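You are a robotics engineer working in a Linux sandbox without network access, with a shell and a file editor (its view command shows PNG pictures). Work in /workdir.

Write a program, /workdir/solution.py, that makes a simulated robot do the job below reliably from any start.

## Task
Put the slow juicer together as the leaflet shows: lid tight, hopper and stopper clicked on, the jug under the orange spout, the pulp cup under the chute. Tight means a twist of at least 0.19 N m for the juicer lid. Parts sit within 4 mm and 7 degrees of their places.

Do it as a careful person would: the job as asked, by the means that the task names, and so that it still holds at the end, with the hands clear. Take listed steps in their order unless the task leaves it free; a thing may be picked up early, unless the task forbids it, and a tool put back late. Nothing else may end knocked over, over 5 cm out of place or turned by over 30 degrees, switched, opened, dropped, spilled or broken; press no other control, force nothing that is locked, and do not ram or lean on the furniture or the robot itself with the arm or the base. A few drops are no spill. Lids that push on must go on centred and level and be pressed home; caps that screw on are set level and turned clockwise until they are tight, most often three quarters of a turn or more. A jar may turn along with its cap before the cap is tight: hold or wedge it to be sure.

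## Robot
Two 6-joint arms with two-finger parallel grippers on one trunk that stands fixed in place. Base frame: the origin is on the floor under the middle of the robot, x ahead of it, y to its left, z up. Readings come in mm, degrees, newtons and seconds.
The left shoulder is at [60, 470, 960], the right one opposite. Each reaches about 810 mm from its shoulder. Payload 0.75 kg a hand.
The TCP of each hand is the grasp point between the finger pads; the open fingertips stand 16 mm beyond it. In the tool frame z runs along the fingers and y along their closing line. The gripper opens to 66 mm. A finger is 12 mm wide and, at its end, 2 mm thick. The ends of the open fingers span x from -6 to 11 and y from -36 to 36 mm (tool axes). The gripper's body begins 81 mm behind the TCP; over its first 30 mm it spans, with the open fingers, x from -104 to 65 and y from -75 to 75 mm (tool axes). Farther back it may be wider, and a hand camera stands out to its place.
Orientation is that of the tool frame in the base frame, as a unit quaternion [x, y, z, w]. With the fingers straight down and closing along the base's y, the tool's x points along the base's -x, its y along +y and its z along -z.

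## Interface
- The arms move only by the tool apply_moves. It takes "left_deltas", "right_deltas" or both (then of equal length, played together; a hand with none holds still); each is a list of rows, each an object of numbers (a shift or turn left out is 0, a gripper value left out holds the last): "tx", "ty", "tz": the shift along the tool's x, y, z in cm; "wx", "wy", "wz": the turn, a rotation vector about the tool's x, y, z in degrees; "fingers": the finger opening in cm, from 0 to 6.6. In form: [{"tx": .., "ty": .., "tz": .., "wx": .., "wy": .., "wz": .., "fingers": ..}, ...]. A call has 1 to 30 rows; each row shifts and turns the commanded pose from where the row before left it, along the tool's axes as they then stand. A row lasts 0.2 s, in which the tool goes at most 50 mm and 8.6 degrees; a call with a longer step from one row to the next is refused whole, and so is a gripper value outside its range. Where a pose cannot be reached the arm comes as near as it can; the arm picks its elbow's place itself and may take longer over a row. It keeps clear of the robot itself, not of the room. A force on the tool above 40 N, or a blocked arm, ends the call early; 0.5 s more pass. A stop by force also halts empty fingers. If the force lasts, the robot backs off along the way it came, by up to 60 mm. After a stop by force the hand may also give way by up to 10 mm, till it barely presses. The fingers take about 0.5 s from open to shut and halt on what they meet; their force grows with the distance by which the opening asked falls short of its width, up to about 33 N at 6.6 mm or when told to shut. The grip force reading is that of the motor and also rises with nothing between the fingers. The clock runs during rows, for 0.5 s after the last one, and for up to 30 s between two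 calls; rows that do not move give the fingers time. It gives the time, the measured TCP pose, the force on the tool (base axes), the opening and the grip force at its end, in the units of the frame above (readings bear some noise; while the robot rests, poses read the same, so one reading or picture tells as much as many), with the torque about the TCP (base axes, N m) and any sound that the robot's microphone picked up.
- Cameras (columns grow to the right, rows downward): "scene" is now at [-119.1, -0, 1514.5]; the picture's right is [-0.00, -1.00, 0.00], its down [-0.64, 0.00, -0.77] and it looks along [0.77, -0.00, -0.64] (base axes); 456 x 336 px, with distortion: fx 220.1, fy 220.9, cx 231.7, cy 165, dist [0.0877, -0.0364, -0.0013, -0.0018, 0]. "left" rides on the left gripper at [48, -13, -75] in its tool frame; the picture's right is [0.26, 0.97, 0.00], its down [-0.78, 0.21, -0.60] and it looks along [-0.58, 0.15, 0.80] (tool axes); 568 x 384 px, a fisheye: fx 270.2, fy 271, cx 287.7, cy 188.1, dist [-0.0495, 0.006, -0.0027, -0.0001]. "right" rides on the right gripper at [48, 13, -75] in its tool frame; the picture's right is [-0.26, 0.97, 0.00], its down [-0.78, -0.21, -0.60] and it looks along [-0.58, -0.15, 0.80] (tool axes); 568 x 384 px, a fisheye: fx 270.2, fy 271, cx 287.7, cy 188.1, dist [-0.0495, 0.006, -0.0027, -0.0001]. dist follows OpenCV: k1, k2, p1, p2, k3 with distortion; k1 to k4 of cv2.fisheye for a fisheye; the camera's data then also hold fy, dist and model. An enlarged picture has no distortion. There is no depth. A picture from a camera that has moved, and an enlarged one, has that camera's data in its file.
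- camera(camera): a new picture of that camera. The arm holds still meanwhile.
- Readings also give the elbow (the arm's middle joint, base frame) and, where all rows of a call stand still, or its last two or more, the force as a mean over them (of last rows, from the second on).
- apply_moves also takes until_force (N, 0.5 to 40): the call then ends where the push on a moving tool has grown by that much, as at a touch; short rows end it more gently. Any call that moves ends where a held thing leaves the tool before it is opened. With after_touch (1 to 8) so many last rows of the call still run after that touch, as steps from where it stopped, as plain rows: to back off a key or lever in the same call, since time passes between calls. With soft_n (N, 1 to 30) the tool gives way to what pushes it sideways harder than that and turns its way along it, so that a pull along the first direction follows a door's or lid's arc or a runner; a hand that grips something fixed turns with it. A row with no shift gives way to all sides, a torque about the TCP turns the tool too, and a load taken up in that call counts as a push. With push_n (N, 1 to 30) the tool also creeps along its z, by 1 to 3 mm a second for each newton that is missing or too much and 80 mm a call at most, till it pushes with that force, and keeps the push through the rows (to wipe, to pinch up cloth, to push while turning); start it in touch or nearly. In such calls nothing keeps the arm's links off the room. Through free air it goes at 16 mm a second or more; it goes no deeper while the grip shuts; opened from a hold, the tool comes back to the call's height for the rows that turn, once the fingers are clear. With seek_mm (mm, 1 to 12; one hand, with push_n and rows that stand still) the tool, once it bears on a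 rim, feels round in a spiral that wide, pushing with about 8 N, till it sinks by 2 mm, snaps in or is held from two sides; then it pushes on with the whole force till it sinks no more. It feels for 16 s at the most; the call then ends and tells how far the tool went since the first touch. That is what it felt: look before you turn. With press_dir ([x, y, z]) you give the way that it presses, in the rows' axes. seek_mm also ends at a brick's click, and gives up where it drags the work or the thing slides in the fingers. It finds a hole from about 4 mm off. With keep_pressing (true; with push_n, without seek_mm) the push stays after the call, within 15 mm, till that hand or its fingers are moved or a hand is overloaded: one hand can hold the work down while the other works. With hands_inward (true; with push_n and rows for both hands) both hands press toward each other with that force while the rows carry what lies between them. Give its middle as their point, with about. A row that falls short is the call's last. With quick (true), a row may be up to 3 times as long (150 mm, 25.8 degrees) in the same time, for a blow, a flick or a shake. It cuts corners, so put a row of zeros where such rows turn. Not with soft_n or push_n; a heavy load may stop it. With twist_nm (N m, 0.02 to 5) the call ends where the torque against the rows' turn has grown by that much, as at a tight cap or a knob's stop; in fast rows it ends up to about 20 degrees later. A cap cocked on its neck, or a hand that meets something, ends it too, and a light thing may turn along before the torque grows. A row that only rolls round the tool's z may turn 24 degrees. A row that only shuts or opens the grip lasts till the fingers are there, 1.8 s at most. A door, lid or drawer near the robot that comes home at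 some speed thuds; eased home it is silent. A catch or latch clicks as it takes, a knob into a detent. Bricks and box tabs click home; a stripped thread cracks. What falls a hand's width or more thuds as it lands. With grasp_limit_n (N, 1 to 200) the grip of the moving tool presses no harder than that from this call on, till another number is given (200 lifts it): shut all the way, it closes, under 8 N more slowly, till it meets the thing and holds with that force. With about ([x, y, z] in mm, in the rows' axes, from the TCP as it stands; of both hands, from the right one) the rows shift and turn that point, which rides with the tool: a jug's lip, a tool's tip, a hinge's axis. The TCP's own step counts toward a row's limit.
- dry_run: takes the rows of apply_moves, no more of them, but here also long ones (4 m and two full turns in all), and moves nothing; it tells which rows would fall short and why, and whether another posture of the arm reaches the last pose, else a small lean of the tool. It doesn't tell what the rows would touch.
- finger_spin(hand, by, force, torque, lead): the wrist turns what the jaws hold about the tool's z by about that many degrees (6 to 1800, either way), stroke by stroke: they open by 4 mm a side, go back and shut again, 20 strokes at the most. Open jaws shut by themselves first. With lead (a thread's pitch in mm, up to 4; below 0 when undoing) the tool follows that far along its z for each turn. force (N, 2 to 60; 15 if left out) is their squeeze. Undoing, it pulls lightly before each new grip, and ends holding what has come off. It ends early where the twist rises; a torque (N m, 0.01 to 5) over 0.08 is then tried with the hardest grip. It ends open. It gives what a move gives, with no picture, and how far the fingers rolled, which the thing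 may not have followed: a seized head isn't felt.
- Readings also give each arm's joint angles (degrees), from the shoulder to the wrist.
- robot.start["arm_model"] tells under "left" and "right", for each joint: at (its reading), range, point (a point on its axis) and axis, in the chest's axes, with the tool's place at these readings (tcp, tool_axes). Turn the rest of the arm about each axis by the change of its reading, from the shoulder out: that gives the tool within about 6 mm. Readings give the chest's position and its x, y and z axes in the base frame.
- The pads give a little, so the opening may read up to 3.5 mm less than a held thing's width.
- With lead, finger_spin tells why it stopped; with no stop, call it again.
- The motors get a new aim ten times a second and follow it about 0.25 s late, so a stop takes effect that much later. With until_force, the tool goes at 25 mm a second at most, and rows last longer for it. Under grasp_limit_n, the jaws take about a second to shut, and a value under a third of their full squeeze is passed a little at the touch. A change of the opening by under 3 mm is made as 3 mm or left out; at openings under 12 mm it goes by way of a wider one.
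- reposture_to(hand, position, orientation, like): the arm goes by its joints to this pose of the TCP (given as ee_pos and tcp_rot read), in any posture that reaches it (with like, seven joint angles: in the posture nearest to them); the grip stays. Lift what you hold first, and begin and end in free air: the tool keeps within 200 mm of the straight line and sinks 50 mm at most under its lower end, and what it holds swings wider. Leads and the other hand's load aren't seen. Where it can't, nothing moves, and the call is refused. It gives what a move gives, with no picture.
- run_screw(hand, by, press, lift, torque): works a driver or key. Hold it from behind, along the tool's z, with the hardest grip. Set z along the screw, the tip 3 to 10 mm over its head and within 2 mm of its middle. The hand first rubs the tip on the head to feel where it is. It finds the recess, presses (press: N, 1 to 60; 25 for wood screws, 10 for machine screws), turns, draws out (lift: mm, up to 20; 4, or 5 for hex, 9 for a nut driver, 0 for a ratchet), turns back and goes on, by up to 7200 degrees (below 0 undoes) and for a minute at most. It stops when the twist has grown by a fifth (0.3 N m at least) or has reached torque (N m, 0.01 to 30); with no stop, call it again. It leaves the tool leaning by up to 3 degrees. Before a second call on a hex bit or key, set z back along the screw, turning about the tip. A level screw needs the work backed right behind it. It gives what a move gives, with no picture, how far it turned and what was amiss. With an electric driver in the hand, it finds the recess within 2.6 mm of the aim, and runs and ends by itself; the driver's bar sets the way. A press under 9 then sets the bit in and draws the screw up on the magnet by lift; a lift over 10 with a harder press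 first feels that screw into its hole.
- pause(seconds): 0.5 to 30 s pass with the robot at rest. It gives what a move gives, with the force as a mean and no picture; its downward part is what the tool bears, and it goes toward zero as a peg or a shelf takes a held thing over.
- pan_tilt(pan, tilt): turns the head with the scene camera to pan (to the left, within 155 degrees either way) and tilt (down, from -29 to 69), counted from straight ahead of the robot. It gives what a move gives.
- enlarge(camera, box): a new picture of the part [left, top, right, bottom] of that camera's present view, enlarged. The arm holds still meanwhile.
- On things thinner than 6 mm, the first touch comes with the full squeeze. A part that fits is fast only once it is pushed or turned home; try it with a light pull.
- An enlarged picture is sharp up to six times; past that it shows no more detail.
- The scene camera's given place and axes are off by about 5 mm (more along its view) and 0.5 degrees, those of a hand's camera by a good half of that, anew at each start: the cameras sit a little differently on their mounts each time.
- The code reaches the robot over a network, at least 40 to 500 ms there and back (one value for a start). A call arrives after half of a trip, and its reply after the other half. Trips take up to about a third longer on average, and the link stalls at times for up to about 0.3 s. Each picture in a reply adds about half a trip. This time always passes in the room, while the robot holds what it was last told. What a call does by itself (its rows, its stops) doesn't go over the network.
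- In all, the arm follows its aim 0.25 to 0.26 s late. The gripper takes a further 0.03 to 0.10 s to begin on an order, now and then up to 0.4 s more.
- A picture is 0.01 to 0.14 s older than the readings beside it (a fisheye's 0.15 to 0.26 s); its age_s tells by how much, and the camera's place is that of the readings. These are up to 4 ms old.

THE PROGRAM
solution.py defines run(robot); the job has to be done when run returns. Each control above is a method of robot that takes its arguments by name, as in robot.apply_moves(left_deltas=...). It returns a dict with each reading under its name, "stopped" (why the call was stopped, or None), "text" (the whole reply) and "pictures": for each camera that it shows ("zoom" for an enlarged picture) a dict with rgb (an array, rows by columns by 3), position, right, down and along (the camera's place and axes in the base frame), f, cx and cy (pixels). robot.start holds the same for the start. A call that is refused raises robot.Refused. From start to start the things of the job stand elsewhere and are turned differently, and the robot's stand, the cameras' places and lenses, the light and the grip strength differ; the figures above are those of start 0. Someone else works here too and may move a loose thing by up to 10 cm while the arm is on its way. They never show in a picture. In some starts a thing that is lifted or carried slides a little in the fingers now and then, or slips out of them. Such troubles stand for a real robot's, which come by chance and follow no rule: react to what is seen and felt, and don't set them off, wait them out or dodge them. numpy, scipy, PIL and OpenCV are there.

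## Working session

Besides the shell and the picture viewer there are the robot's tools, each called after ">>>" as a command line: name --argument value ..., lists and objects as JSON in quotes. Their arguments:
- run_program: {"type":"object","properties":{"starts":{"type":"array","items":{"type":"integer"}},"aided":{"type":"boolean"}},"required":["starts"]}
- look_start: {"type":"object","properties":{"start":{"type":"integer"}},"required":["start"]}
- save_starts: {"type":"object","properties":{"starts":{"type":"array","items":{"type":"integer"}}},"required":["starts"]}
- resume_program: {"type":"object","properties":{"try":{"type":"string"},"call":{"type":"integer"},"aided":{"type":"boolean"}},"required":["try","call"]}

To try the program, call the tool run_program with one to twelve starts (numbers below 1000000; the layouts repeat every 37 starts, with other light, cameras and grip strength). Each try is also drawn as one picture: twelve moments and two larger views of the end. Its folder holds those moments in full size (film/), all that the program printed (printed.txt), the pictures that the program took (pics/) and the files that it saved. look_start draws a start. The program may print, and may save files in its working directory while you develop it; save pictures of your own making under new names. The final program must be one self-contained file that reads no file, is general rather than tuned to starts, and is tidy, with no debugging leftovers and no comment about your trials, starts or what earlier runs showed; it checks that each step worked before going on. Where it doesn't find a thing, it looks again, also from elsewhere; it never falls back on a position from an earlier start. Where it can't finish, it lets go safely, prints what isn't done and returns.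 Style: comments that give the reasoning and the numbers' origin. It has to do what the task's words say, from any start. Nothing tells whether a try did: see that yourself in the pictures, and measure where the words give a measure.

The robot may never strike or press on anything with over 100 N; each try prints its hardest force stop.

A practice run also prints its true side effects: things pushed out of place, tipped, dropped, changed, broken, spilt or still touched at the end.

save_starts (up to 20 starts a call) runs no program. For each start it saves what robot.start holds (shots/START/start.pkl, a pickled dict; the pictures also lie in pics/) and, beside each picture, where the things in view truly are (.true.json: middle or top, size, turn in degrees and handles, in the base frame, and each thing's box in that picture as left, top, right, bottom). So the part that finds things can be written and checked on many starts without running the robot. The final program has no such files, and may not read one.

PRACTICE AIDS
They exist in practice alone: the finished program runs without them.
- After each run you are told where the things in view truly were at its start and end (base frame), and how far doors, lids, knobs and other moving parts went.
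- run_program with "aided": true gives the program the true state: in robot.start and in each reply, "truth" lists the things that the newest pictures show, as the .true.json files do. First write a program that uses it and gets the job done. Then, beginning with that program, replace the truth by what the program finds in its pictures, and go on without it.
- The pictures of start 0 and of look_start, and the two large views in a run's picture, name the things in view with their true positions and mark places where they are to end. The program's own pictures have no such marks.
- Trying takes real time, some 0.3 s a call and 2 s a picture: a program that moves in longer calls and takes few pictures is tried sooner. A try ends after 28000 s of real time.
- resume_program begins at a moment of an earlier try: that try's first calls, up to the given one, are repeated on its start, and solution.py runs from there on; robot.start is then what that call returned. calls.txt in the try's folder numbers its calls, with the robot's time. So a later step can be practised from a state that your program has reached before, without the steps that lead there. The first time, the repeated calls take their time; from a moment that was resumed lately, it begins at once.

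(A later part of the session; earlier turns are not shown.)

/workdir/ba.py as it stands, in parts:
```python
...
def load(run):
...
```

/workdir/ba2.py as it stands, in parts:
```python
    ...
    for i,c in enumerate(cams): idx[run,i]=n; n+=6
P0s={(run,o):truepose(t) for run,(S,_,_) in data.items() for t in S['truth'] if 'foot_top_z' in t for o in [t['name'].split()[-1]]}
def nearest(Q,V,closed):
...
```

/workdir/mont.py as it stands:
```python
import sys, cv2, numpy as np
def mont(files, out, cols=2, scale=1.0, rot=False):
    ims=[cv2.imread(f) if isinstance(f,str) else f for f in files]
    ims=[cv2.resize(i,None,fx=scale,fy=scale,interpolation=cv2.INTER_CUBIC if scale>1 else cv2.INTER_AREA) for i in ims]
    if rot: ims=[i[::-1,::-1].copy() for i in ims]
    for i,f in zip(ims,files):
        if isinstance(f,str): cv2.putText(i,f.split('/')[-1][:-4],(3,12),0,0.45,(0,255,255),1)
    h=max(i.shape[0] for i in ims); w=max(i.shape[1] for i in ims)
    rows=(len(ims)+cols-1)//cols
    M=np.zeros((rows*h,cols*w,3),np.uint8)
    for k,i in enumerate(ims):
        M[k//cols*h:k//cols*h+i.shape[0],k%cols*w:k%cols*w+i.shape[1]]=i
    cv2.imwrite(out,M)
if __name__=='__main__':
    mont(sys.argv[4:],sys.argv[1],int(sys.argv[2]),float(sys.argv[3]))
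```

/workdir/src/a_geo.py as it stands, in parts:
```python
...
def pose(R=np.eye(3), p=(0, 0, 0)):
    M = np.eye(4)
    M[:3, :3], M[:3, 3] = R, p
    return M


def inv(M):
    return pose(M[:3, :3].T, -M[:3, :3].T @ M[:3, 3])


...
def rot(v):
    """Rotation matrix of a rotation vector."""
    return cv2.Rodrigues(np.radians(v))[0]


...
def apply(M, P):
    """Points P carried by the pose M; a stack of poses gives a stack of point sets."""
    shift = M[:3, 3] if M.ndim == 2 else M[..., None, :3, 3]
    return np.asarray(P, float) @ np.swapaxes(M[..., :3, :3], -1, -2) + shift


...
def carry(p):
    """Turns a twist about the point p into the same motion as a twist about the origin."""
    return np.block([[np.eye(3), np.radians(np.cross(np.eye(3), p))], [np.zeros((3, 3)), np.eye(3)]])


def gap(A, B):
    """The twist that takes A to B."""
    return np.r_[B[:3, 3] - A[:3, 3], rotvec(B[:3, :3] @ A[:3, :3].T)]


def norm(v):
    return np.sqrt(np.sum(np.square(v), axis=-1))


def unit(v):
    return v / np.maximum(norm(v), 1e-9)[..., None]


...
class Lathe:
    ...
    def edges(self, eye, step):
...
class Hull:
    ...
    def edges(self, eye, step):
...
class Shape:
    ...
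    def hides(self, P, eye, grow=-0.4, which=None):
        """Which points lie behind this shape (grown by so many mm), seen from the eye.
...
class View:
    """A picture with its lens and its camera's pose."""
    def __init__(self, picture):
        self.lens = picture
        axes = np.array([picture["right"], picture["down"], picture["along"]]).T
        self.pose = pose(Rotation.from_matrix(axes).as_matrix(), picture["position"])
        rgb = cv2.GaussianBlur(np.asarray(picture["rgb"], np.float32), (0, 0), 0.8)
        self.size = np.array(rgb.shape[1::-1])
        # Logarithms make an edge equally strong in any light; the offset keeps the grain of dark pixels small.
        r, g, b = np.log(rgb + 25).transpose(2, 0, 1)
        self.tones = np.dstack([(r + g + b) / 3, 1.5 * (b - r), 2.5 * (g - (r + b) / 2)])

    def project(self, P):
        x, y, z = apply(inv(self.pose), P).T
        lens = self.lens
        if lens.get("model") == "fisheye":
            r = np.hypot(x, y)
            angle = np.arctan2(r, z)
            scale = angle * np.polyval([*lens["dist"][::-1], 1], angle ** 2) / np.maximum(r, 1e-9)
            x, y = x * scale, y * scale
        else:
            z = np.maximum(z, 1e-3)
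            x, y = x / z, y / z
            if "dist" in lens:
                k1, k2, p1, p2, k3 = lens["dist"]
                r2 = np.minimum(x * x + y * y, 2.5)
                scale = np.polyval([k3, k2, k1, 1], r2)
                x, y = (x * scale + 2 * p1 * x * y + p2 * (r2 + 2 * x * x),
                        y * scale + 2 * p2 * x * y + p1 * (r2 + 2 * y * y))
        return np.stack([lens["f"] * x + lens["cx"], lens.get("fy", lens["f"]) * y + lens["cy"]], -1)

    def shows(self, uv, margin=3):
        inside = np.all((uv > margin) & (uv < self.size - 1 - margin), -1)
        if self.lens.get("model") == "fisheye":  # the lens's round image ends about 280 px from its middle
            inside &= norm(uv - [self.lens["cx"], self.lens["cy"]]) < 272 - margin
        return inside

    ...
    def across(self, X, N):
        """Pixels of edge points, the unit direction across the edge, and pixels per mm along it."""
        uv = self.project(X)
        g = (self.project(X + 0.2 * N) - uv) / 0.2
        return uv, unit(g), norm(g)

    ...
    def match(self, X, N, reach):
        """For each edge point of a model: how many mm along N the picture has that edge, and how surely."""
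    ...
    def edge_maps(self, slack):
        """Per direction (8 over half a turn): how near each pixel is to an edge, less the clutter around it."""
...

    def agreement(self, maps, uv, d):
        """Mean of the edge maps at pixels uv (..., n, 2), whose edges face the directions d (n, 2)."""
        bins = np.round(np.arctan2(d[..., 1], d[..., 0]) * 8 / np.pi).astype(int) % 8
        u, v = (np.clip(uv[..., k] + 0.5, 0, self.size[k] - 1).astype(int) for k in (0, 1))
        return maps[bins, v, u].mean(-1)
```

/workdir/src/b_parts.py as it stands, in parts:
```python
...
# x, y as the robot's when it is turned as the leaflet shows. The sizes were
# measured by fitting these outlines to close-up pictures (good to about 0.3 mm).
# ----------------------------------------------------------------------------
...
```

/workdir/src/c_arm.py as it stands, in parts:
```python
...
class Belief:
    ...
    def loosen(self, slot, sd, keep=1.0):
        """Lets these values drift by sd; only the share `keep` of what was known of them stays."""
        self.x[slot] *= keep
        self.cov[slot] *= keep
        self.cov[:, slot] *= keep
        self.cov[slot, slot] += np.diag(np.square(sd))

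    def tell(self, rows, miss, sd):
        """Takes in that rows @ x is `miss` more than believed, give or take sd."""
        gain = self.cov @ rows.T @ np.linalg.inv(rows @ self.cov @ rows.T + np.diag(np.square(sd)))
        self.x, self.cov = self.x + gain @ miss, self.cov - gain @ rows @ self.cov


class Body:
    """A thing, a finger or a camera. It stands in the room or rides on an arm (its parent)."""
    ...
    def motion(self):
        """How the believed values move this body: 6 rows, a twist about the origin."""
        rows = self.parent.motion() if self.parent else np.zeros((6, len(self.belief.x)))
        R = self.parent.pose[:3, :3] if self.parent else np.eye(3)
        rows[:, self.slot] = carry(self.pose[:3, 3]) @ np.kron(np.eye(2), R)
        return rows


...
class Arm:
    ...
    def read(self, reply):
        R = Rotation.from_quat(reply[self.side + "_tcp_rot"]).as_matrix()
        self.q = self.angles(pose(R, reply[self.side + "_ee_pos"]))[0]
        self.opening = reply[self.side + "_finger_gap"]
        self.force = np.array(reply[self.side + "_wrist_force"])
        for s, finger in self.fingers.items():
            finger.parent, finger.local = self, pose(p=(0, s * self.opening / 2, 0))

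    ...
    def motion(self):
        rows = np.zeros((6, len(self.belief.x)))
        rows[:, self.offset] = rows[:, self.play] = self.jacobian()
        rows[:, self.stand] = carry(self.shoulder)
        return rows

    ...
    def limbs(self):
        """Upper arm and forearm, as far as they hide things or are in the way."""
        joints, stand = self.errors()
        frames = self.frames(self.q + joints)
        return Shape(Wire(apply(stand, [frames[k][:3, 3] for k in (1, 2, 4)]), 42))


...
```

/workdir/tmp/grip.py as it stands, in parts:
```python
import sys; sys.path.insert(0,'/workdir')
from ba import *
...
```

```bash
cd /workdir && cat > src/d_eyes.py <<'EOF'
from src.c_arm import *
# ----------------------------------------------------------------------------
# Looking: the believed edges of everything in view are drawn onto the picture's.
# ----------------------------------------------------------------------------

def visible_edges(view, shape, M, screens=(), spacing=4.5):
    """Points and across-directions (in the shape's frame) of the edges that the view should show of a shape at M."""
    eye, middle = view.pose[:3, 3], apply(M, shape.middle)
    local_eye, scale = apply(inv(M), eye), view.lens["f"] / max(norm(middle - eye), 60)
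    none = np.zeros((0, 3)), np.zeros((0, 3))
    off_axis = np.arccos(np.clip(unit(middle - eye) @ view.pose[:3, 2], -1, 1))
    if off_axis - np.arcsin(min(1, shape.reach / norm(middle - eye))) > view.half_angle:
        return none
    X, N, outline, which = shape.edges(local_eye, np.clip(spacing / scale, 1, 9))
    keep = np.nonzero(view.shows(view.project(apply(M, X))))[0]
    keep = keep[~shape.hides((X + 0.3 * N * outline[:, None])[keep], local_eye, which=which[keep])]
    for screen, S, grow in screens:
        if len(keep):
            keep = keep[~screen.hides(apply(inv(S) @ M, X[keep]), apply(inv(S), eye), grow)]
    return (X[keep], N[keep]) if len(keep) > 5 else none


def pixel_rates(view, X, about):
    """Pixels of the points X, and how a twist about a point moves them: (6, n, 2)."""
    uv = view.project(X)
    steps = [np.eye(3)[k] + 0 * X for k in range(3)] + [np.radians(np.cross(np.eye(3)[k], X - about)) for k in range(3)]
    return uv, np.array([view.project(X + step) - uv for step in steps])


class Eyes:
    def __init__(self, robot, belief, arms, things):
        self.robot, self.belief, self.arms, self.things = robot, belief, arms, things
        self.head = Body(belief, "scene")
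        self.dice = np.random.default_rng(0)

    def aim_head(self, tilt):
        self.robot.pan_tilt(pan=0, tilt=tilt)
        self.wide = View(self.robot.camera(camera="scene")["pictures"]["scene"])
        self.head.put(self.wide.pose, six(9, 0.6))

    def zoom(self, point, field):
        """An enlarged picture by the scene camera, about `field` mm wide round a point."""
        wide = self.wide
        uv = wide.project(point)
        width = np.clip(field * wide.lens["f"] / apply(inv(wide.pose), point)[2], wide.size[0] / 6, wide.size[0] / 2)
        half = wide.size * width / wide.size[0] / 2
        uv = np.clip(uv, half, wide.size - half)
        reply = self.robot.enlarge(camera="scene", box=[float(b) for b in (*(uv - half), *(uv + half))])
        return self.mounted(View(reply["pictures"]["zoom"]), self.head, wide.pose)

    def hand_view(self, arm):
        view = View(self.robot.camera(camera=arm.side)["pictures"][arm.side])
        return self.mounted(view, arm.camera, view.pose)

    @staticmethod
    def mounted(view, camera, given):
        view.camera, view.on_camera = camera, inv(given) @ view.pose
        view.follow()
        return view

    def screens(self, view, but=None):
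        """All that may hide something in this view, each with the margin that its edges are given."""
        out = [(b.shape, b.pose, -0.4 if b.name == "board" else 1.5) for b in self.things.values() if b.known and b is not but]
        for arm in self.arms:
            out += [(f.shape, f.pose, 1.5) for f in arm.fingers.values() if f is not but]
            if view.camera is not arm.camera:
                out += [(HAND, arm.pose, 3), (arm.limbs(), np.eye(4), 5)]
        return out

    def sights(self, views):
        out = []
        for view in views:
            view.follow()
            fingers = [f for arm in self.arms if view.camera in (arm.camera, self.head) for f in arm.fingers.values()]
            for body in fingers + [b for b in self.things.values() if b.known]:
                # Only the wedge of a finger is modelled closely enough to measure by.
                X, N = visible_edges(view, body.shape, body.pose, self.screens(view, body))
                keep = X[:, 2] > -30 if body.name == "finger" else slice(None)
                if len(X[keep]):
                    out.append((view, body, X[keep], N[keep]))
        return out

    def home_in(self, view, sights):
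        """Tries guesses drawn from the belief, so that the fine fit starts within a few pixels of the edges."""
        belief, mine = self.belief, [s for s in sights if s[0] is view]
        firm = [s for s in mine if not s[1].parent and np.diag(belief.cov)[s[1].slot][:3].max() < 12 ** 2
                and np.diag(belief.cov)[s[1].slot][3:5].max() < 1]
        fingers = [[s for s in mine if s[1] in arm.fingers.values()] for arm in self.arms]
        for group in fingers + [firm] + [[s] for s in mine if s[1].name != "finger"]:
            if not group or sum(len(s[2]) for s in group) < 25:
                continue
            lead = max(group, key=lambda s: len(s[2]))[1]
            about = apply(lead.pose, lead.shape.middle)
            rows = carry(-about) @ (lead.motion() - view.camera.motion())
            value, axes = np.linalg.eigh(rows @ belief.cov @ rows.T)
            spread, centre = axes * np.sqrt(np.maximum(value, 0)), np.zeros(6)
            view.follow()
            X = np.vstack([apply(b.pose, X) for _, b, X, _ in group])
            N = np.vstack([N @ b.pose[:3, :3].T for _, b, _, N in group])
            X, N = X[::len(X) // 350 + 1], N[::len(X) // 350 + 1]
            uv, d, _ = view.across(X, N)
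            sd = np.median(norm(np.einsum("knc,nc,kj->nj", pixel_rates(view, X, about)[1], d, spread)))
            if sd < 2.5:
                continue
            for count, share in ((int(min(6000, 60 * sd ** 2)), 1.25), (600, 0.3), (300, 0.1)):
                twist = spread @ centre
                moved = about + twist[:3] + (X - about) @ rot(twist[3:]).T
                uv, rates = pixel_rates(view, moved, about + twist[:3])
                draws = np.vstack([np.zeros(6), share * self.dice.standard_normal((count, 6))])
                shifts = ((draws @ spread.T) @ rates.reshape(6, -1)).reshape(len(draws), -1, 2)
                score = view.agreement(uv + shifts, d, 4 if sd * share > 4 else 2)
                centre = centre + draws[np.argmax(score - 0.004 * norm(centre + draws) ** 2)]
            belief.tell(rows, spread @ centre, six(0.7, 0.3))

    def register(self, *views):
        """Updates the belief by these pictures. Tells, for each thing they should show, how many edge points it had."""
        belief = self.belief
        prior, cov = belief.x.copy(), belief.cov.copy()
        sights = self.sights(views)
        for view in views:
            self.home_in(view, sights)
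        belief.cov, doubted = cov, set()
        for reach in (8, 6, 5, 4, 3, 3, 2.5):
            if reach in (8, 4):
                sights = self.sights(views)
            H, g, hits = np.zeros(cov.shape), np.zeros(len(cov)), {}
            for view, body, X, N in sights:
                view.follow()
                M = body.pose
                about = apply(M, X.mean(0))
                info, pull, hit = edge_pull(view, apply(M, X), N @ M[:3, :3].T, about, reach)
                hits.setdefault(body, []).append(hit)
                if body not in doubted:
                    # However many points agree, the shapes and the lens are only this good.
                    damp = np.linalg.inv(np.eye(6) + info @ np.diag(six(0.15, 0.15) ** 2))
                    rows = carry(-about) @ (body.motion() - view.camera.motion())
                    H, g = H + rows.T @ damp @ info @ rows, g + rows.T @ damp @ pull
            hits = {body: np.concatenate(h) for body, h in hits.items()}
            if reach <= 4:
                doubted = {body for body, h in hits.items() if h.mean() < FAINT}
            inverse = np.linalg.inv(np.eye(len(cov)) + H @ cov)
            belief.x = prior + cov @ inverse @ (g + H @ (belief.x - prior))
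        belief.cov = (cov @ inverse + (cov @ inverse).T) / 2
        for body, h in hits.items():
            body.support = h.mean()
        return {body: len(h) for body, h in hits.items()}


FAINT = 0.25  # a thing with fewer of its edges confirmed is not where it is believed to be


def edge_pull(view, X, N, about, reach):
    """Normal equations for the twist about a point that lays these edges on the picture's, and which are met."""
    miss, scale, sure = view.match(X, N, reach)
    weight = sure / (1 + (miss * scale / (0.35 * reach)) ** 2) ** 2 / ((0.7 / scale) ** 2 + 0.2 ** 2) / 3
    J = np.c_[N, np.radians(np.cross(X - about, N))]
    return J.T @ (J * weight[:, None]), J.T @ (weight * miss), sure * (np.abs(miss) < 0.3 + 1 / scale)
EOF
python3 - <<'EOF'
s=open('/workdir/src/a_geo.py').read()
s=s.replace('''        self.tones = np.dstack([(r + g + b) / 3, 1.5 * (b - r), 2.5 * (g - (r + b) / 2)])
''','''        self.tones = np.dstack([(r + g + b) / 3, 1.5 * (b - r), 2.5 * (g - (r + b) / 2)])
        corner = norm(np.maximum([picture["cx"], picture["cy"]], self.size - [picture["cx"], picture["cy"]]))
        self.half_angle = 1.15 if picture.get("model") == "fisheye" else np.arctan(corner / picture["f"])
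        self.camera, self.on_camera, self.maps = None, None, {}

    def follow(self):
        """Takes the pose that is now believed of the camera."""
        self.pose = self.camera.pose @ self.on_camera
''')
s=s.replace('''    def agreement(self, maps, uv, d):
        """Mean of the edge maps at pixels uv (..., n, 2), whose edges face the directions d (n, 2)."""
''','''    def agreement(self, uv, d, slack):
        """Mean of the edge maps at pixels uv (..., n, 2), whose edges face the directions d (n, 2)."""
        if slack not in self.maps:
            self.maps[slack] = self.edge_maps(slack)
''').replace("return maps[bins, v, u].mean(-1)","return self.maps[slack][bins, v, u].mean(-1)")
s=s.replace("x, y, z = apply(inv(self.pose), P).T","x, y, z = np.moveaxis(apply(inv(self.pose), P), -1, 0)")
open('/workdir/src/a_geo.py','w').write(s)
EOF
cat > dbg.py <<'EOF'
from src.d_eyes import *
import pickle,time
from mont import mont
np.set_printoptions(precision=2,suppress=True,linewidth=200)
def truepose(t):
    n=t['name'].split()[-1]
    M=pose(rot([0,0,t['yaw']+90]),t['centre'])
    M=M@pose(p=(*dict(jug=(16,0),bowl=(0,6)).get(n,(0,0)),0)); M[2,3]=t['foot_top_z'][0]
    return M
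def truths(T): return {t['name'].split()[-1]:t for t in T or [] if 'foot_top_z' in t}
def overlay(eyes,view,scale=1.5,flip=None,gamma=0.75):
    rgb=(255*(view.lens['rgb']/255.)**gamma).astype(np.uint8)
    im=cv2.resize(np.ascontiguousarray(rgb[:,:,::-1]),None,fx=scale,fy=scale,interpolation=cv2.INTER_CUBIC)
    for v,b,X,N in eyes.sights([view]):
        M=b.pose; X=apply(M,X); hit=edge_pull(view,X,N@M[:3,:3].T,X[0],2.5)[2]
        for (u,w),h in zip((view.project(X)+0.5)*scale-0.5,hit):
            cv2.circle(im,(int(round(u*16)),int(round(w*16))),15,(0,255,0) if h>0.3 else (0,0,255),-1,cv2.LINE_AA,4)
    return im[::-1,::-1].copy() if (view.camera.name!='scene' if flip is None else flip) else im
EOF
cat > tmp/replay.py <<'EOF'
import sys; sys.path.insert(0,'/workdir')
from dbg import *
D=pickle.load(open(f'/workdir/runs/{sys.argv[1]}/log.pkl','rb'))
class R: pass
r=R(); r.start=D['start']; B=Belief(); arms={h:Arm(r,h,B) for h in ('left','right')}
things={n:Body(B,n,s) for n,s in SHAPES.items()}; E=Eyes(r,B,list(arms.values()),things)
T=truths(r.start['truth'])
for n,b in things.items(): b.put(truepose(T[n]),[.5,.5,.1,.1,.1,.3] if n=='motor' else [2,2,.1,.1,.1,2])
ims=[]; scene=[]
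for i,l in enumerate(D['log']):
    for a in arms.values():
        q=a.q; a.read(l['r'])
        if np.abs(a.q-q).max()>0.2:
            keep=.95*np.exp(-np.abs(a.q-q).max()/40); B.loosen(a.play,a.PLAY*np.sqrt(1-keep**2),keep)
    v=View(l['pic'])
    if l['cam']=='scene':
        if l['box'] is None: E.wide=v; E.head.put(v.pose,six(9,.6)); continue
        if not E.head.known: continue
        v=E.mounted(v,E.head,E.wide.pose)
    elif l['box'] is None: v=E.mounted(v,arms[l['cam']].camera,v.pose)
    else: continue
    t=time.time(); c0=v.camera.pose; seen=E.register(v); t=time.time()-t
    print(i,l['cam'],l['tag'],'%.2fs'%t,gap(c0,v.camera.pose).round(1),' '.join('%s:%d:%.2f'%(b.name[:4],n,b.support) for b,n in seen.items()))
    ims.append(overlay(E,v,1.0)); cv2.imwrite(f'/workdir/tmp/r{i}.png',ims[-1])
for h,a in arms.items(): print(h,B.x[a.offset],B.x[a.stand],B.x[a.camera.slot])
print(B.x[E.head.slot]); print({n:gap(truepose(T[n]),b.pose)[:2].round(1).tolist() for n,b in things.items()})
EOF
export OMP_NUM_THREADS=1; python3 tmp/replay.py 007_start1
```

```text
1 scene jug 0.74s [ 2.3 -2.2  6.3 -0.  -0.1  0.3] boar:129:0.59 jug:283:0.77 siev:29:0.89 lid:118:0.88 hopp:267:0.80
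2 scene sieve 0.38s [ 1.7  3.1 -1.4 -0.1 -0.  -0.2] boar:89:0.96 moto:186:0.92 jug:21:0.67 siev:189:0.94 bowl:172:0.78 lid:155:0.85 hopp:117:0.75
3 scene cup 0.44s [-0.   0.6  0.4  0.   0.  -0.1] boar:93:0.89 cup:183:0.82 stop:41:0.86 cage:110:0.85 stra:64:0.84 auge:55:0.67 push:154:0.77
4 scene bowl 0.36s [-0.2 -0.  -0.   0.  -0.  -0. ] boar:94:0.04 moto:189:0.93 siev:61:0.99 bowl:540:0.75 cage:276:0.85 lid:123:0.90
5 scene cage 0.31s [-0.1 -0.1 -0.   0.  -0.   0. ] boar:76:0.15 moto:143:0.93 cup:36:0.95 bowl:301:0.72 cage:503:0.85 stra:159:0.85 auge:22:0.58 push:61:0.90
6 scene strainer 0.32s [-0.1 -0.2 -0.   0.  -0.   0. ] boar:46:0.29 cup:78:0.83 cage:505:0.85 stra:182:0.84 auge:56:0.62 push:62:0.90
7 scene auger 0.34s [-0.  -0.2  0.1  0.   0.   0. ] boar:42:0.63 cup:183:0.81 stop:41:0.89 cage:225:0.83 stra:182:0.84 auge:56:0.64 push:154:0.77
8 scene pusher 0.45s [ 0.  -0.1  0.1  0.   0.   0. ] boar:114:0.86 moto:24:0.93 cup:183:0.83 bowl:14:0.98 stop:40:0.80 cage:290:0.84 stra:88:0.81 auge:55:0.67 push:153:0.78
9 scene stopper 0.35s [ 0.1 -0.1  0.1  0.   0.   0. ] boar:64:0.90 cup:184:0.81 stop:41:0.85 auge:57:0.64 push:124:0.81
10 scene lid 0.42s [ 0.1  0.   0.   0.   0.  -0. ] boar:104:0.17 moto:66:0.93 jug:84:0.77 siev:73:0.99 bowl:256:0.78 lid:271:0.90 hopp:229:0.79
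11 scene hopper 0.38s [ 0.1 -0.1  0.   0.   0.   0. ] boar:65:0.28 jug:241:0.77 siev:71:0.93 lid:218:0.90 hopp:270:0.80
12 scene motor 0.42s [ 0.   0.  -0.1 -0.  -0.   0. ] boar:168:0.41 moto:339:0.91 siev:108:0.93 bowl:432:0.74 cage:323:0.85 lid:69:0.93
13 left stopper 0.78s [-6.9 -8.8  8.8 -5.  -2.2  2.2] fing:73:0.91 fing:91:0.95 boar:36:0.40 cup:146:0.71 stop:33:0.89 cage:133:0.80 stra:62:0.76 auge:13:0.54 push:100:0.83
15 left stopper 0.60s [-1.2  5.6  2.7  1.3 -0.5  0.5] fing:73:0.99 fing:91:0.95 boar:51:0.50 moto:35:0.92 cup:115:0.85 bowl:54:0.49 stop:30:0.90 stra:54:0.71 auge:37:0.55 push:102:0.83
17 left stopper 0.58s [ 0.7  1.2 -1.4 -0.2  0.1  0.2] fing:73:0.99 fing:91:0.91 boar:94:0.82 cup:69:0.87 bowl:82:0.51 stop:29:0.98 cage:243:0.49 stra:87:0.64 auge:43:0.71
19 left pusher 0.58s [-0.5 -1.  -0.7  0.   0.2  0.2] fing:73:0.87 fing:91:0.99 boar:64:0.25 moto:96:0.95 cup:96:0.72 bowl:28:0.67 stop:6:0.98 cage:143:0.73 stra:116:0.65 auge:36:0.69 push:132:0.79
21 left pusher 0.61s [-0.1  0.4  0.3 -0.   0.   0. ] fing:73:0.94 fing:91:0.99 boar:123:0.25 moto:38:0.93 cup:174:0.74 bowl:140:0.63 stop:36:0.93 cage:336:0.71 stra:58:0.83 auge:12:0.71 push:133:0.83
23 left pusher 0.67s [-0.5 -0.5 -0.4  0.2 -0.  -0.1] fing:73:0.99 fing:91:0.98 boar:138:0.74 moto:86:0.90 cup:103:0.68 jug:48:0.66 siev:37:0.70 bowl:160:0.57 cage:242:0.66 stra:98:0.69 auge:46:0.64 push:92:0.87
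25 left auger 0.82s [-0.3  0.2 -0.4 -0.1  0.1  0.1] fing:73:0.97 fing:91:0.99 boar:48:0.67 cup:140:0.83 stop:34:0.87 cage:254:0.69 stra:123:0.72 auge:30:0.72 push:11:0.98
27 left auger 0.66s [ 0.7 -0.4 -0.3  0.1 -0.   0. ] fing:73:0.99 fing:91:0.86 boar:34:0.61 cup:168:0.62 stop:22:0.98 cage:142:0.83 stra:104:0.92 auge:81:0.69
29 left auger 0.84s [-0.3  0.3  0.   0.   0.1  0.2] fing:73:0.98 fing:91:0.93 boar:62:0.36 cup:166:0.77 bowl:13:0.96 stop:24:0.92 cage:350:0.79 stra:70:0.76 auge:43:0.75 push:55:0.89
31 left cup 0.62s [0.1 0.2 0.4 0.  0.  0. ] fing:73:0.99 fing:91:0.99 boar:62:0.34 moto:58:0.89 cup:171:0.67 stop:33:0.91 cage:77:0.74 stra:134:0.80 auge:57:0.77 push:114:0.85
33 left cup 0.51s [-0.8  0.2  0.5  0.   0.1  0.1] fing:73:0.98 fing:91:0.95 boar:66:0.37 cup:146:0.79 bowl:71:0.66 stop:31:0.87 cage:255:0.74 stra:33:0.62 auge:35:0.72 push:123:0.77
35 left cup 0.59s [ 0.2  0.1  0.2  0.  -0.1  0.1] fing:73:0.98 fing:91:0.97 boar:64:0.27 moto:12:0.83 cup:149:0.72 bowl:133:0.67 stop:29:0.94 cage:81:0.80 stra:52:0.73 auge:41:0.79 push:103:0.87
37 left strainer 0.55s [ 0.6 -0.2  0.1  0.  -0.3 -0.1] fing:73:0.99 fing:91:0.98 boar:42:0.51 cup:27:0.76 stop:33:0.82 cage:229:0.84 stra:194:0.93 auge:89:0.73
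39 left strainer 0.56s [ 0.2  0.1  0.   0.  -0.1  0.1] fing:73:0.93 fing:91:0.99 boar:31:0.34 cup:130:0.74 cage:141:0.88 stra:149:0.82 auge:63:0.62 push:6:0.24
41 left strainer 0.68s [ 0.   0.3  1.4  0.1 -0.2  0.2] fing:73:0.99 fing:91:0.98 boar:53:0.48 cup:55:0.67 cage:124:0.80 stra:157:0.90 auge:51:0.72 push:85:0.82
43 left cage 0.65s [-0.  -0.3 -0.5 -0.1  0.1 -0.1] fing:73:0.99 fing:91:0.98 boar:41:0.56 moto:67:0.87 bowl:184:0.46 cage:405:0.76 stra:189:0.89 lid:51:0.58 hopp:9:0.61
45 left cage 0.58s [-0.   0.1  0.1  0.   0.   0.1] fing:73:0.91 fing:91:0.98 boar:96:0.17 cup:102:0.69 bowl:98:0.73 cage:375:0.83 stra:100:0.68 auge:47:0.72 push:110:0.69
47 left cage 0.58s [-0.2  0.3  0.   0.1 -0.  -0. ] fing:73:0.99 fing:91:0.99 boar:83:0.24 moto:17:0.77 bowl:343:0.64 cage:313:0.78 stra:161:0.87 lid:90:0.78 hopp:22:0.70
49 left cage 0.53s [ 0.1 -0.  -0.  -0.1  0.   0.1] fing:73:0.96 fing:91:0.98 boar:81:0.16 cup:95:0.69 bowl:94:0.73 cage:323:0.80 stra:106:0.69 auge:48:0.74 push:93:0.72
51 left cage 0.66s [ 0.4  0.3  0.2  0.  -0.1  0.1] fing:73:0.99 fing:91:0.95 boar:52:0.13 moto:90:0.90 jug:28:0.48 bowl:242:0.61 cage:377:0.81 stra:125:0.93 lid:52:0.67 hopp:18:0.68
53 left cage 0.64s [ 0.3 -0.1  0.6  0.1 -0.1 -0.1] fing:73:0.96 fing:91:0.97 boar:53:0.11 moto:160:0.87 jug:19:0.63 bowl:274:0.59 cage:305:0.83 stra:44:0.98 lid:29:0.62
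55 left bowl 0.55s [-0.3  0.3  1.2 -0.1 -0.1  0. ] fing:73:0.99 fing:91:0.98 boar:127:0.25 jug:120:0.65 bowl:349:0.70 cage:210:0.83 lid:135:0.71 hopp:105:0.68
57 left bowl 0.54s [-0.1  0.5  0.2  0.   0.   0. ] fing:73:0.97 fing:91:0.98 boar:115:0.22 jug:120:0.67 bowl:209:0.69 cage:34:0.93 lid:132:0.74 hopp:101:0.67
59 left bowl 0.48s [-0.1  0.5  0.   0.1  0.  -0. ] fing:73:0.93 fing:91:0.98 boar:102:0.13 moto:12:0.95 jug:120:0.67 bowl:146:0.71 lid:130:0.75 hopp:93:0.72
61 left motor 0.80s [-0.3  0.7  0.5 -0.   0.1 -0. ] fing:73:0.95 fing:91:0.97 boar:170:0.12 moto:206:0.80 cup:75:0.69 jug:120:0.64 siev:101:0.83 bowl:318:0.64 stop:7:0.83 cage:52:0.72 stra:46:0.72 auge:38:0.72 lid:28:0.90 hopp:28:0.63 push:83:0.71
63 left motor 0.64s [ 0.   0.7  0.3 -0.   0.  -0.1] fing:73:0.94 fing:91:0.96 boar:122:0.09 moto:191:0.81 siev:73:0.81 bowl:272:0.67 cage:304:0.78 stra:42:0.81 lid:121:0.75 hopp:83:0.59
65 left motor 0.88s [-0.4  0.6 -0.1  0.1  0.   0. ] fing:73:0.94 fing:91:0.97 boar:134:0.31 moto:202:0.88 cup:83:0.77 jug:119:0.61 siev:97:0.88 bowl:250:0.64 stop:15:0.81 cage:121:0.73 stra:35:0.71 auge:26:0.79 lid:65:0.79 hopp:110:0.64 push:83:0.75
67 left motor 0.64s [ 0.1  0.6 -0.  -0.1  0.   0. ] fing:73:0.98 fing:91:0.97 boar:125:0.14 moto:203:0.80 siev:43:0.81 bowl:283:0.67 cage:330:0.79 lid:128:0.75 hopp:98:0.63
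69 left motor 0.59s [ 0.1  0.3 -0.2  0.1  0.  -0.1] fing:73:0.99 fing:91:0.94 boar:114:0.17 moto:226:0.82 jug:38:0.61 siev:42:0.95 bowl:285:0.69 cage:324:0.80 lid:127:0.71 hopp:102:0.59
71 left motor 0.84s [-0.3  0.8 -0.7  0.1 -0.  -0. ] fing:73:0.99 fing:91:0.98 boar:97:0.53 moto:139:0.86 cup:88:0.76 jug:107:0.66 siev:63:0.94 bowl:140:0.52 stop:9:0.84 cage:232:0.65 stra:94:0.70 auge:23:0.74 lid:120:0.77 hopp:98:0.60 push:78:0.78
73 left fing 0.71s [ 0.   0.2  0.8 -0.1  0.   0.1] fing:73:0.98 fing:91:0.99 boar:170:0.10 moto:179:0.79 cup:69:0.74 jug:119:0.65 siev:89:0.86 bowl:288:0.67 stop:10:0.79 cage:236:0.69 hopp:35:0.62 push:62:0.77
75 left fing 0.71s [-0.1  0.1  0.1  0.   0.  -0. ] fing:80:0.98 fing:96:0.98 boar:156:0.15 moto:168:0.76 cup:79:0.73 jug:118:0.66 siev:89:0.85 bowl:244:0.66 stop:10:0.88 cage:129:0.69 hopp:45:0.70 push:74:0.79
77 left fing 0.72s [-0. -0.  0.  0.  0. -0.] fing:86:0.99 fing:95:0.85 boar:141:0.12 moto:140:0.73 cup:79:0.75 jug:118:0.63 siev:89:0.86 bowl:131:0.65 stop:10:0.88 lid:16:0.68 hopp:76:0.63 push:74:0.77
79 left fing 0.68s [-0.1 -0.   0.   0.  -0.  -0. ] fing:42:0.98 fing:82:0.49 boar:138:0.14 moto:120:0.74 cup:79:0.72 jug:118:0.63 siev:89:0.85 stop:10:0.88 auge:8:0.36 lid:57:0.76 hopp:119:0.62 push:74:0.80
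81 scene grip 0.50s [ 0.   0.1  0.  -0.   0.  -0. ] fing:36:0.88 fing:42:0.98 boar:39:0.03 moto:96:0.92 siev:14:0.98 bowl:119:0.85 cage:244:0.87 stra:12:0.89 lid:161:0.81
82 scene grip2 0.60s [-0.  0.  0. -0. -0. -0.] fing:20:0.89 fing:21:0.93 boar:38:0.37 moto:87:0.91 cup:49:0.81 siev:53:0.94 bowl:79:0.74 cage:161:0.77 stra:92:0.77 auge:29:0.67 lid:127:0.84 push:40:0.84
83 left grip 0.45s [ 0.1 -0.   0.   0.   0.1 -0. ] fing:73:0.97 fing:91:0.98 boar:59:0.33 jug:119:0.59 siev:19:0.98 lid:123:0.80 hopp:116:0.63
84 scene grip 0.53s [ 0.  0.  0. -0.  0. -0.] fing:35:0.92 fing:37:0.97 boar:56:0.03 moto:94:0.94 siev:14:0.98 bowl:255:0.74 cage:184:0.88 stra:11:0.88 lid:161:0.80
85 scene grip2 0.58s [-0.  0.  0. -0. -0. -0.] fing:19:0.85 fing:19:0.93 boar:47:0.40 moto:86:0.91 cup:49:0.79 siev:53:0.93 bowl:161:0.65 cage:121:0.76 stra:92:0.76 auge:29:0.67 lid:127:0.85 push:40:0.82
86 left grip 0.32s [-0.1  0.  -0.2  0.   0.2  0.1] fing:73:0.99 fing:91:0.90 boar:14:0.22 jug:101:0.67 hopp:22:0.80
87 scene grip 0.51s [-0. -0.  0.  0.  0.  0.] fing:41:0.88 fing:37:0.94 boar:44:0.03 moto:115:0.94 siev:14:0.98 bowl:240:0.74 cage:67:0.86 stra:11:0.88 lid:161:0.82
88 scene grip2 0.60s [-0.  0. -0. -0. -0. -0.] fing:21:0.80 fing:20:0.97 boar:40:0.37 moto:97:0.91 cup:49:0.83 siev:53:0.94 bowl:149:0.69 cage:46:0.72 stra:92:0.76 auge:28:0.70 lid:127:0.85 push:40:0.84
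89 left grip 0.27s [ 1.2  0.2 -1.1  0.2 -0.3  0.3] fing:73:0.96 fing:91:0.85 boar:19:0.77
90 scene grip 0.55s [-0.  0. -0. -0. -0. -0.] fing:19:0.98 fing:43:0.93 boar:35:0.04 moto:115:0.93 siev:14:0.98 bowl:253:0.71 cage:256:0.87 stra:11:0.88 lid:161:0.82
91 scene grip2 0.59s [-0.  0.  0. -0. -0. -0.] fing:11:0.98 fing:22:0.95 boar:33:0.37 moto:97:0.92 cup:49:0.81 siev:53:0.94 bowl:156:0.60 cage:169:0.76 stra:92:0.76 auge:29:0.70 lid:127:0.85 push:40:0.82
92 left grip 0.53s [ 0.3 -0.1 -0.2  0.   0.1 -0. ] fing:73:0.98 fing:91:0.96 boar:99:0.42 moto:124:0.86 jug:120:0.61 siev:87:0.82 bowl:249:0.64 lid:65:0.77 hopp:109:0.60
93 scene grip 0.53s [-0.  0.  0. -0.  0. -0.] fing:36:0.97 fing:42:0.84 boar:47:0.00 moto:105:0.93 siev:14:0.98 bowl:229:0.75 cage:212:0.87 stra:11:0.88 lid:161:0.81
94 scene grip2 0.59s [-0.  0.  0. -0. -0. -0.] fing:20:0.96 fing:22:0.72 boar:42:0.43 moto:92:0.93 cup:49:0.81 siev:53:0.94 bowl:142:0.72 cage:140:0.80 stra:92:0.75 auge:29:0.67 lid:127:0.86 push:40:0.84
95 left grip 0.59s [ 0.4 -0.  -0.5  0.  -0.  -0.1] fing:73:0.89 fing:91:0.98 boar:121:0.64 moto:23:0.84 jug:118:0.55 siev:55:0.80 bowl:158:0.59 lid:125:0.73 hopp:122:0.51
96 scene grip 0.52s [-0. -0.  0.  0.  0.  0.] fing:44:0.89 fing:19:0.97 boar:30:0.00 moto:115:0.94 siev:14:0.98 bowl:271:0.70 lid:161:0.80
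97 scene grip2 0.57s [-0.  0.  0. -0. -0. -0.] fing:22:0.92 fing:10:0.98 boar:31:0.47 moto:97:0.94 cup:49:0.81 siev:53:0.94 bowl:168:0.59 stra:63:0.71 auge:29:0.67 lid:127:0.84 push:40:0.82
98 left grip 0.41s [-0.4 -0.2  0.4 -0.2 -0.2 -0.1] fing:73:0.90 fing:91:0.85 boar:47:0.26 moto:87:0.74 jug:15:0.65 siev:90:0.80
99 scene grip 0.58s [ 0.  0.  0. -0.  0. -0.] fing:36:0.96 fing:39:0.88 boar:55:0.01 moto:96:0.93 siev:14:0.98 bowl:261:0.74 cage:190:0.88 stra:11:0.88 lid:161:0.81
100 scene grip2 0.62s [-0.  0.  0. -0. -0. -0.] fing:19:0.95 fing:21:0.97 boar:47:0.51 moto:86:0.93 cup:49:0.79 siev:53:0.93 bowl:163:0.67 cage:123:0.77 stra:92:0.78 auge:29:0.67 lid:127:0.84 push:40:0.84
101 left grip 0.64s [ 1.3 -0.2 -1.   0.1  0.2  0.2] fing:73:0.88 fing:91:0.96 boar:141:0.56 moto:162:0.75 jug:115:0.56 siev:84:0.75 bowl:272:0.60 cage:204:0.69 lid:53:0.80 hopp:37:0.49 push:28:0.82
102 right jug 1.18s [ 2.7  0.4 -3.5  0.2  1.   1.9] fing:94:0.97 fing:80:0.97 boar:176:0.19 moto:134:0.84 cup:57:0.52 jug:199:0.68 siev:92:0.74 bowl:283:0.49 cage:211:0.59 stra:87:0.75 auge:16:0.33 lid:102:0.71 hopp:177:0.76 push:15:0.37
104 right jug 0.68s [ 1.3 -1.5 -0.1  0.1  0.2  0.2] fing:94:0.99 fing:80:0.99 boar:87:0.21 jug:269:0.76 lid:155:0.83 hopp:220:0.74
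106 right jug 0.76s [-0.6  0.4 -0.7 -0.  -0.  -0. ] fing:94:0.96 fing:80:0.98 boar:74:0.35 moto:83:0.75 jug:238:0.59 siev:90:0.76 bowl:281:0.53 cage:211:0.53 stra:62:0.74 lid:126:0.73 hopp:79:0.76
108 right sieve 0.82s [-0.4 -0.9 -0.   0.3 -0.  -0.1] fing:94:0.98 fing:80:0.98 boar:80:0.34 moto:151:0.84 jug:144:0.63 siev:108:0.81 bowl:118:0.66 cage:173:0.72 stra:72:0.64 auge:10:0.86 lid:141:0.79 hopp:134:0.67 push:15:0.98
110 right sieve 0.72s [ 0.1  0.7  0.1 -0.   0.2  0.1] fing:94:0.97 fing:80:0.97 boar:84:0.11 moto:196:0.86 cup:55:0.74 siev:156:0.95 bowl:188:0.58 cage:225:0.64 stra:88:0.70 auge:21:0.82 lid:198:0.80 hopp:94:0.82 push:11:0.45
112 right sieve 0.73s [ 0.7 -0.1 -0.3  0.1  0.1  0.1] fing:94:0.95 fing:80:0.99 boar:135:0.19 moto:52:0.80 jug:185:0.65 siev:134:0.84 bowl:321:0.61 cage:105:0.65 lid:132:0.80 hopp:139:0.65
114 right hopper 0.57s [-0.   1.3 -0.5 -0.   0.  -0. ] fing:94:0.92 fing:80:0.99 boar:129:0.29 moto:50:0.87 cup:34:0.65 jug:201:0.60 bowl:271:0.56 cage:204:0.52 stra:78:0.69 auge:35:0.87 lid:158:0.72 hopp:228:0.75 push:10:0.31
116 right hopper 0.47s [ 0.3 -0.1 -0.5 -0.1  0.   0. ] fing:94:0.98 fing:80:0.98 boar:42:0.41 jug:166:0.87 siev:30:0.84 bowl:83:0.63 lid:87:0.79 hopp:236:0.77
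118 right hopper 0.62s [-0.   0.6 -0.4  0.   0.   0. ] fing:94:0.94 fing:80:0.99 boar:125:0.19 moto:50:0.96 cup:38:0.70 jug:208:0.61 bowl:279:0.61 cage:215:0.58 stra:80:0.71 auge:37:0.80 lid:174:0.72 hopp:234:0.69 push:12:0.47
120 right lid 0.59s [ 0.   0.5 -0.8 -0.  -0.  -0.1] fing:94:0.94 fing:80:0.98 boar:40:0.33 moto:48:0.89 jug:36:0.91 bowl:185:0.62 cage:96:0.73 lid:242:0.81 hopp:263:0.79
122 right lid 0.59s [-0.1  0.2 -0.  -0.   0.  -0. ] fing:94:0.97 fing:80:0.99 boar:32:0.28 moto:61:0.85 jug:68:0.91 siev:90:0.92 bowl:50:0.50 cage:36:0.73 lid:219:0.81 hopp:264:0.75
124 right lid 0.55s [-0.3  0.4 -0.5 -0.   0.1 -0. ] fing:94:0.97 fing:80:0.98 boar:56:0.07 moto:144:0.90 cup:31:0.73 siev:61:0.94 bowl:185:0.60 cage:34:0.70 lid:205:0.73 hopp:160:0.83 push:10:0.41
126 right bowl 0.48s [-0.   0.5  0.4  0.1 -0.   0.1] fing:94:0.98 fing:80:0.99 boar:123:0.25 moto:77:0.85 bowl:409:0.65 cage:303:0.78 stra:94:0.70 auge:11:0.77 lid:182:0.79 hopp:78:0.66
128 right bowl 0.47s [-0.8 -0.6 -2.3 -0.4  0.4  0.1] fing:94:0.96 fing:80:0.99 boar:120:0.13 moto:37:0.98 bowl:473:0.69 cage:285:0.78 stra:70:0.69 auge:34:0.77 lid:183:0.83
130 right bowl 0.56s [ 0.3  0.5 -0.4  0.2  0.   0. ] fing:94:0.93 fing:80:0.98 boar:99:0.12 moto:106:0.84 cup:58:0.84 bowl:456:0.67 cage:222:0.70 stra:35:0.74 auge:19:0.72 lid:23:0.92 push:45:0.49
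132 right bowl 0.45s [-0.2  0.1  1.   0.1  0.   0.1] fing:94:0.98 fing:80:0.99 boar:116:0.19 moto:34:0.98 bowl:415:0.68 cage:302:0.77 stra:88:0.71 auge:12:0.63 lid:182:0.80 hopp:56:0.64
134 right bowl 0.43s [ 0.3  0.2 -0.9  0.1  0.  -0.1] fing:94:0.95 fing:80:0.99 boar:87:0.09 moto:123:0.86 cup:35:0.85 bowl:452:0.69 cage:205:0.67 stra:52:0.53 auge:14:0.77 push:40:0.43
136 right bowl 0.55s [0.  0.1 0.4 0.1 0.  0.1] fing:94:0.95 fing:80:0.98 boar:103:0.15 moto:52:0.93 cup:44:0.85 bowl:425:0.69 cage:268:0.72 stra:54:0.60 auge:40:0.77 lid:90:0.89 push:69:0.57
138 right motor 0.61s [-0.4 -0.   0.1 -0.  -0.2 -0.1] fing:94:0.98 fing:80:0.99 boar:119:0.62 moto:215:0.88 cup:62:0.88 jug:44:0.64 siev:126:0.93 bowl:194:0.58 stop:12:0.74 cage:76:0.60 auge:8:0.48 lid:140:0.84 hopp:108:0.51 push:80:0.71
140 right motor 0.64s [ 0.3 -0.6  0.3  0.1  0.2 -0. ] fing:94:0.95 fing:80:0.98 boar:94:0.12 moto:120:0.86 cup:71:0.80 bowl:361:0.64 cage:241:0.68 stra:91:0.50 auge:36:0.75 push:61:0.53
142 right motor 0.51s [ 0.1 -0.   0.1 -0.  -0.2  0. ] fing:94:0.92 fing:80:0.94 boar:144:0.37 moto:212:0.83 siev:78:0.93 bowl:241:0.58 cage:178:0.61 stra:90:0.53 lid:160:0.84 hopp:7:0.77
144 right motor 0.62s [-0.7  0.1  0.3  0.1 -0.   0.1] fing:94:0.96 fing:80:0.99 boar:99:0.64 moto:173:0.86 cup:76:0.78 jug:38:0.58 siev:127:0.93 bowl:166:0.60 stop:13:0.69 cage:129:0.66 stra:43:0.67 auge:25:0.71 lid:139:0.86 hopp:102:0.56 push:79:0.68
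146 right motor 0.52s [-0.4 -0.  -0.   0.1  0.1  0.1] fing:94:0.92 fing:80:0.99 boar:122:0.27 moto:212:0.86 cup:21:0.92 siev:50:0.98 bowl:301:0.61 cage:179:0.58 stra:92:0.59 auge:33:0.65 lid:173:0.86 push:36:0.75
148 right motor 0.67s [-0.6 -0.1  0.4  0.1 -0.   0. ] fing:94:0.93 fing:80:0.99 boar:103:0.68 moto:192:0.87 cup:72:0.83 jug:57:0.54 siev:120:0.95 bowl:169:0.60 stop:16:0.67 cage:95:0.64 stra:16:0.96 auge:25:0.71 lid:133:0.85 hopp:100:0.55 push:74:0.68
150 right fing 0.67s [ 0.3 -0.1 -0.4 -0.  -0.1  0.1] fing:94:0.96 fing:80:0.98 boar:106:0.28 moto:129:0.82 jug:139:0.65 siev:75:0.78 lid:130:0.78 hopp:145:0.63
152 right fing 0.63s [-0.  -0.1 -0.1 -0.   0.   0. ] fing:102:0.94 fing:87:0.98 boar:100:0.52 moto:150:0.83 jug:132:0.64 siev:83:0.79 cage:8:0.49 lid:73:0.78 hopp:145:0.57
154 right fing 0.68s [ 0.1  0.1 -0.1 -0.   0.  -0. ] fing:107:0.98 fing:94:0.98 boar:91:0.37 moto:160:0.83 jug:98:0.60 siev:101:0.81 bowl:10:0.20 cage:123:0.72 stra:9:0.61 lid:12:0.96 hopp:86:0.67
156 right fing 0.63s [ 0.1  0.1 -0.  -0.   0.  -0. ] fing:90:0.17 fing:47:0.99 boar:95:0.58 moto:163:0.83 jug:112:0.62 siev:101:0.82 bowl:137:0.58 cage:246:0.69 stra:9:0.42
left [ 0.72 -0.26 -0.72 -2.58 -4.08 -1.78] [-18.23   4.41   1.25   0.13   0.73   0.03] [ 1.07 -2.46 -5.47 -0.07 -0.17 -0.  ]
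right [-0.15 -0.42  0.51  0.18  1.74 -1.47] [ 7.12 -0.67  0.36  0.05  0.17 -0.01] [-0.08 -0.97  4.67  0.08  0.15 -0.12]
[ 2.26  0.89  5.57 -0.09 -0.2  -0.01]
{'board': [3.7, 0.2], 'motor': [-0.2, -0.2], 'cup': [0.2, 1.1], 'jug': [-0.1, -1.2], 'sieve': [-0.8, -0.7], 'bowl': [0.4, -0.0], 'stopper': [-0.7, 1.3], 'cage': [0.3, 0.7], 'strainer': [0.8, 1.3], 'auger': [0.1, 1.1], 'lid': [-0.1, -0.8], 'hopper': [-0.4, -1.3], 'pusher': [-0.7, 0.6]}
```

```bash
cd /workdir && python3 mont.py tmp/a.png 3 1.0 tmp/r1.png tmp/r4.png tmp/r12.png tmp/r63.png tmp/r71.png tmp/r156.png
```

```text
(no output)
```

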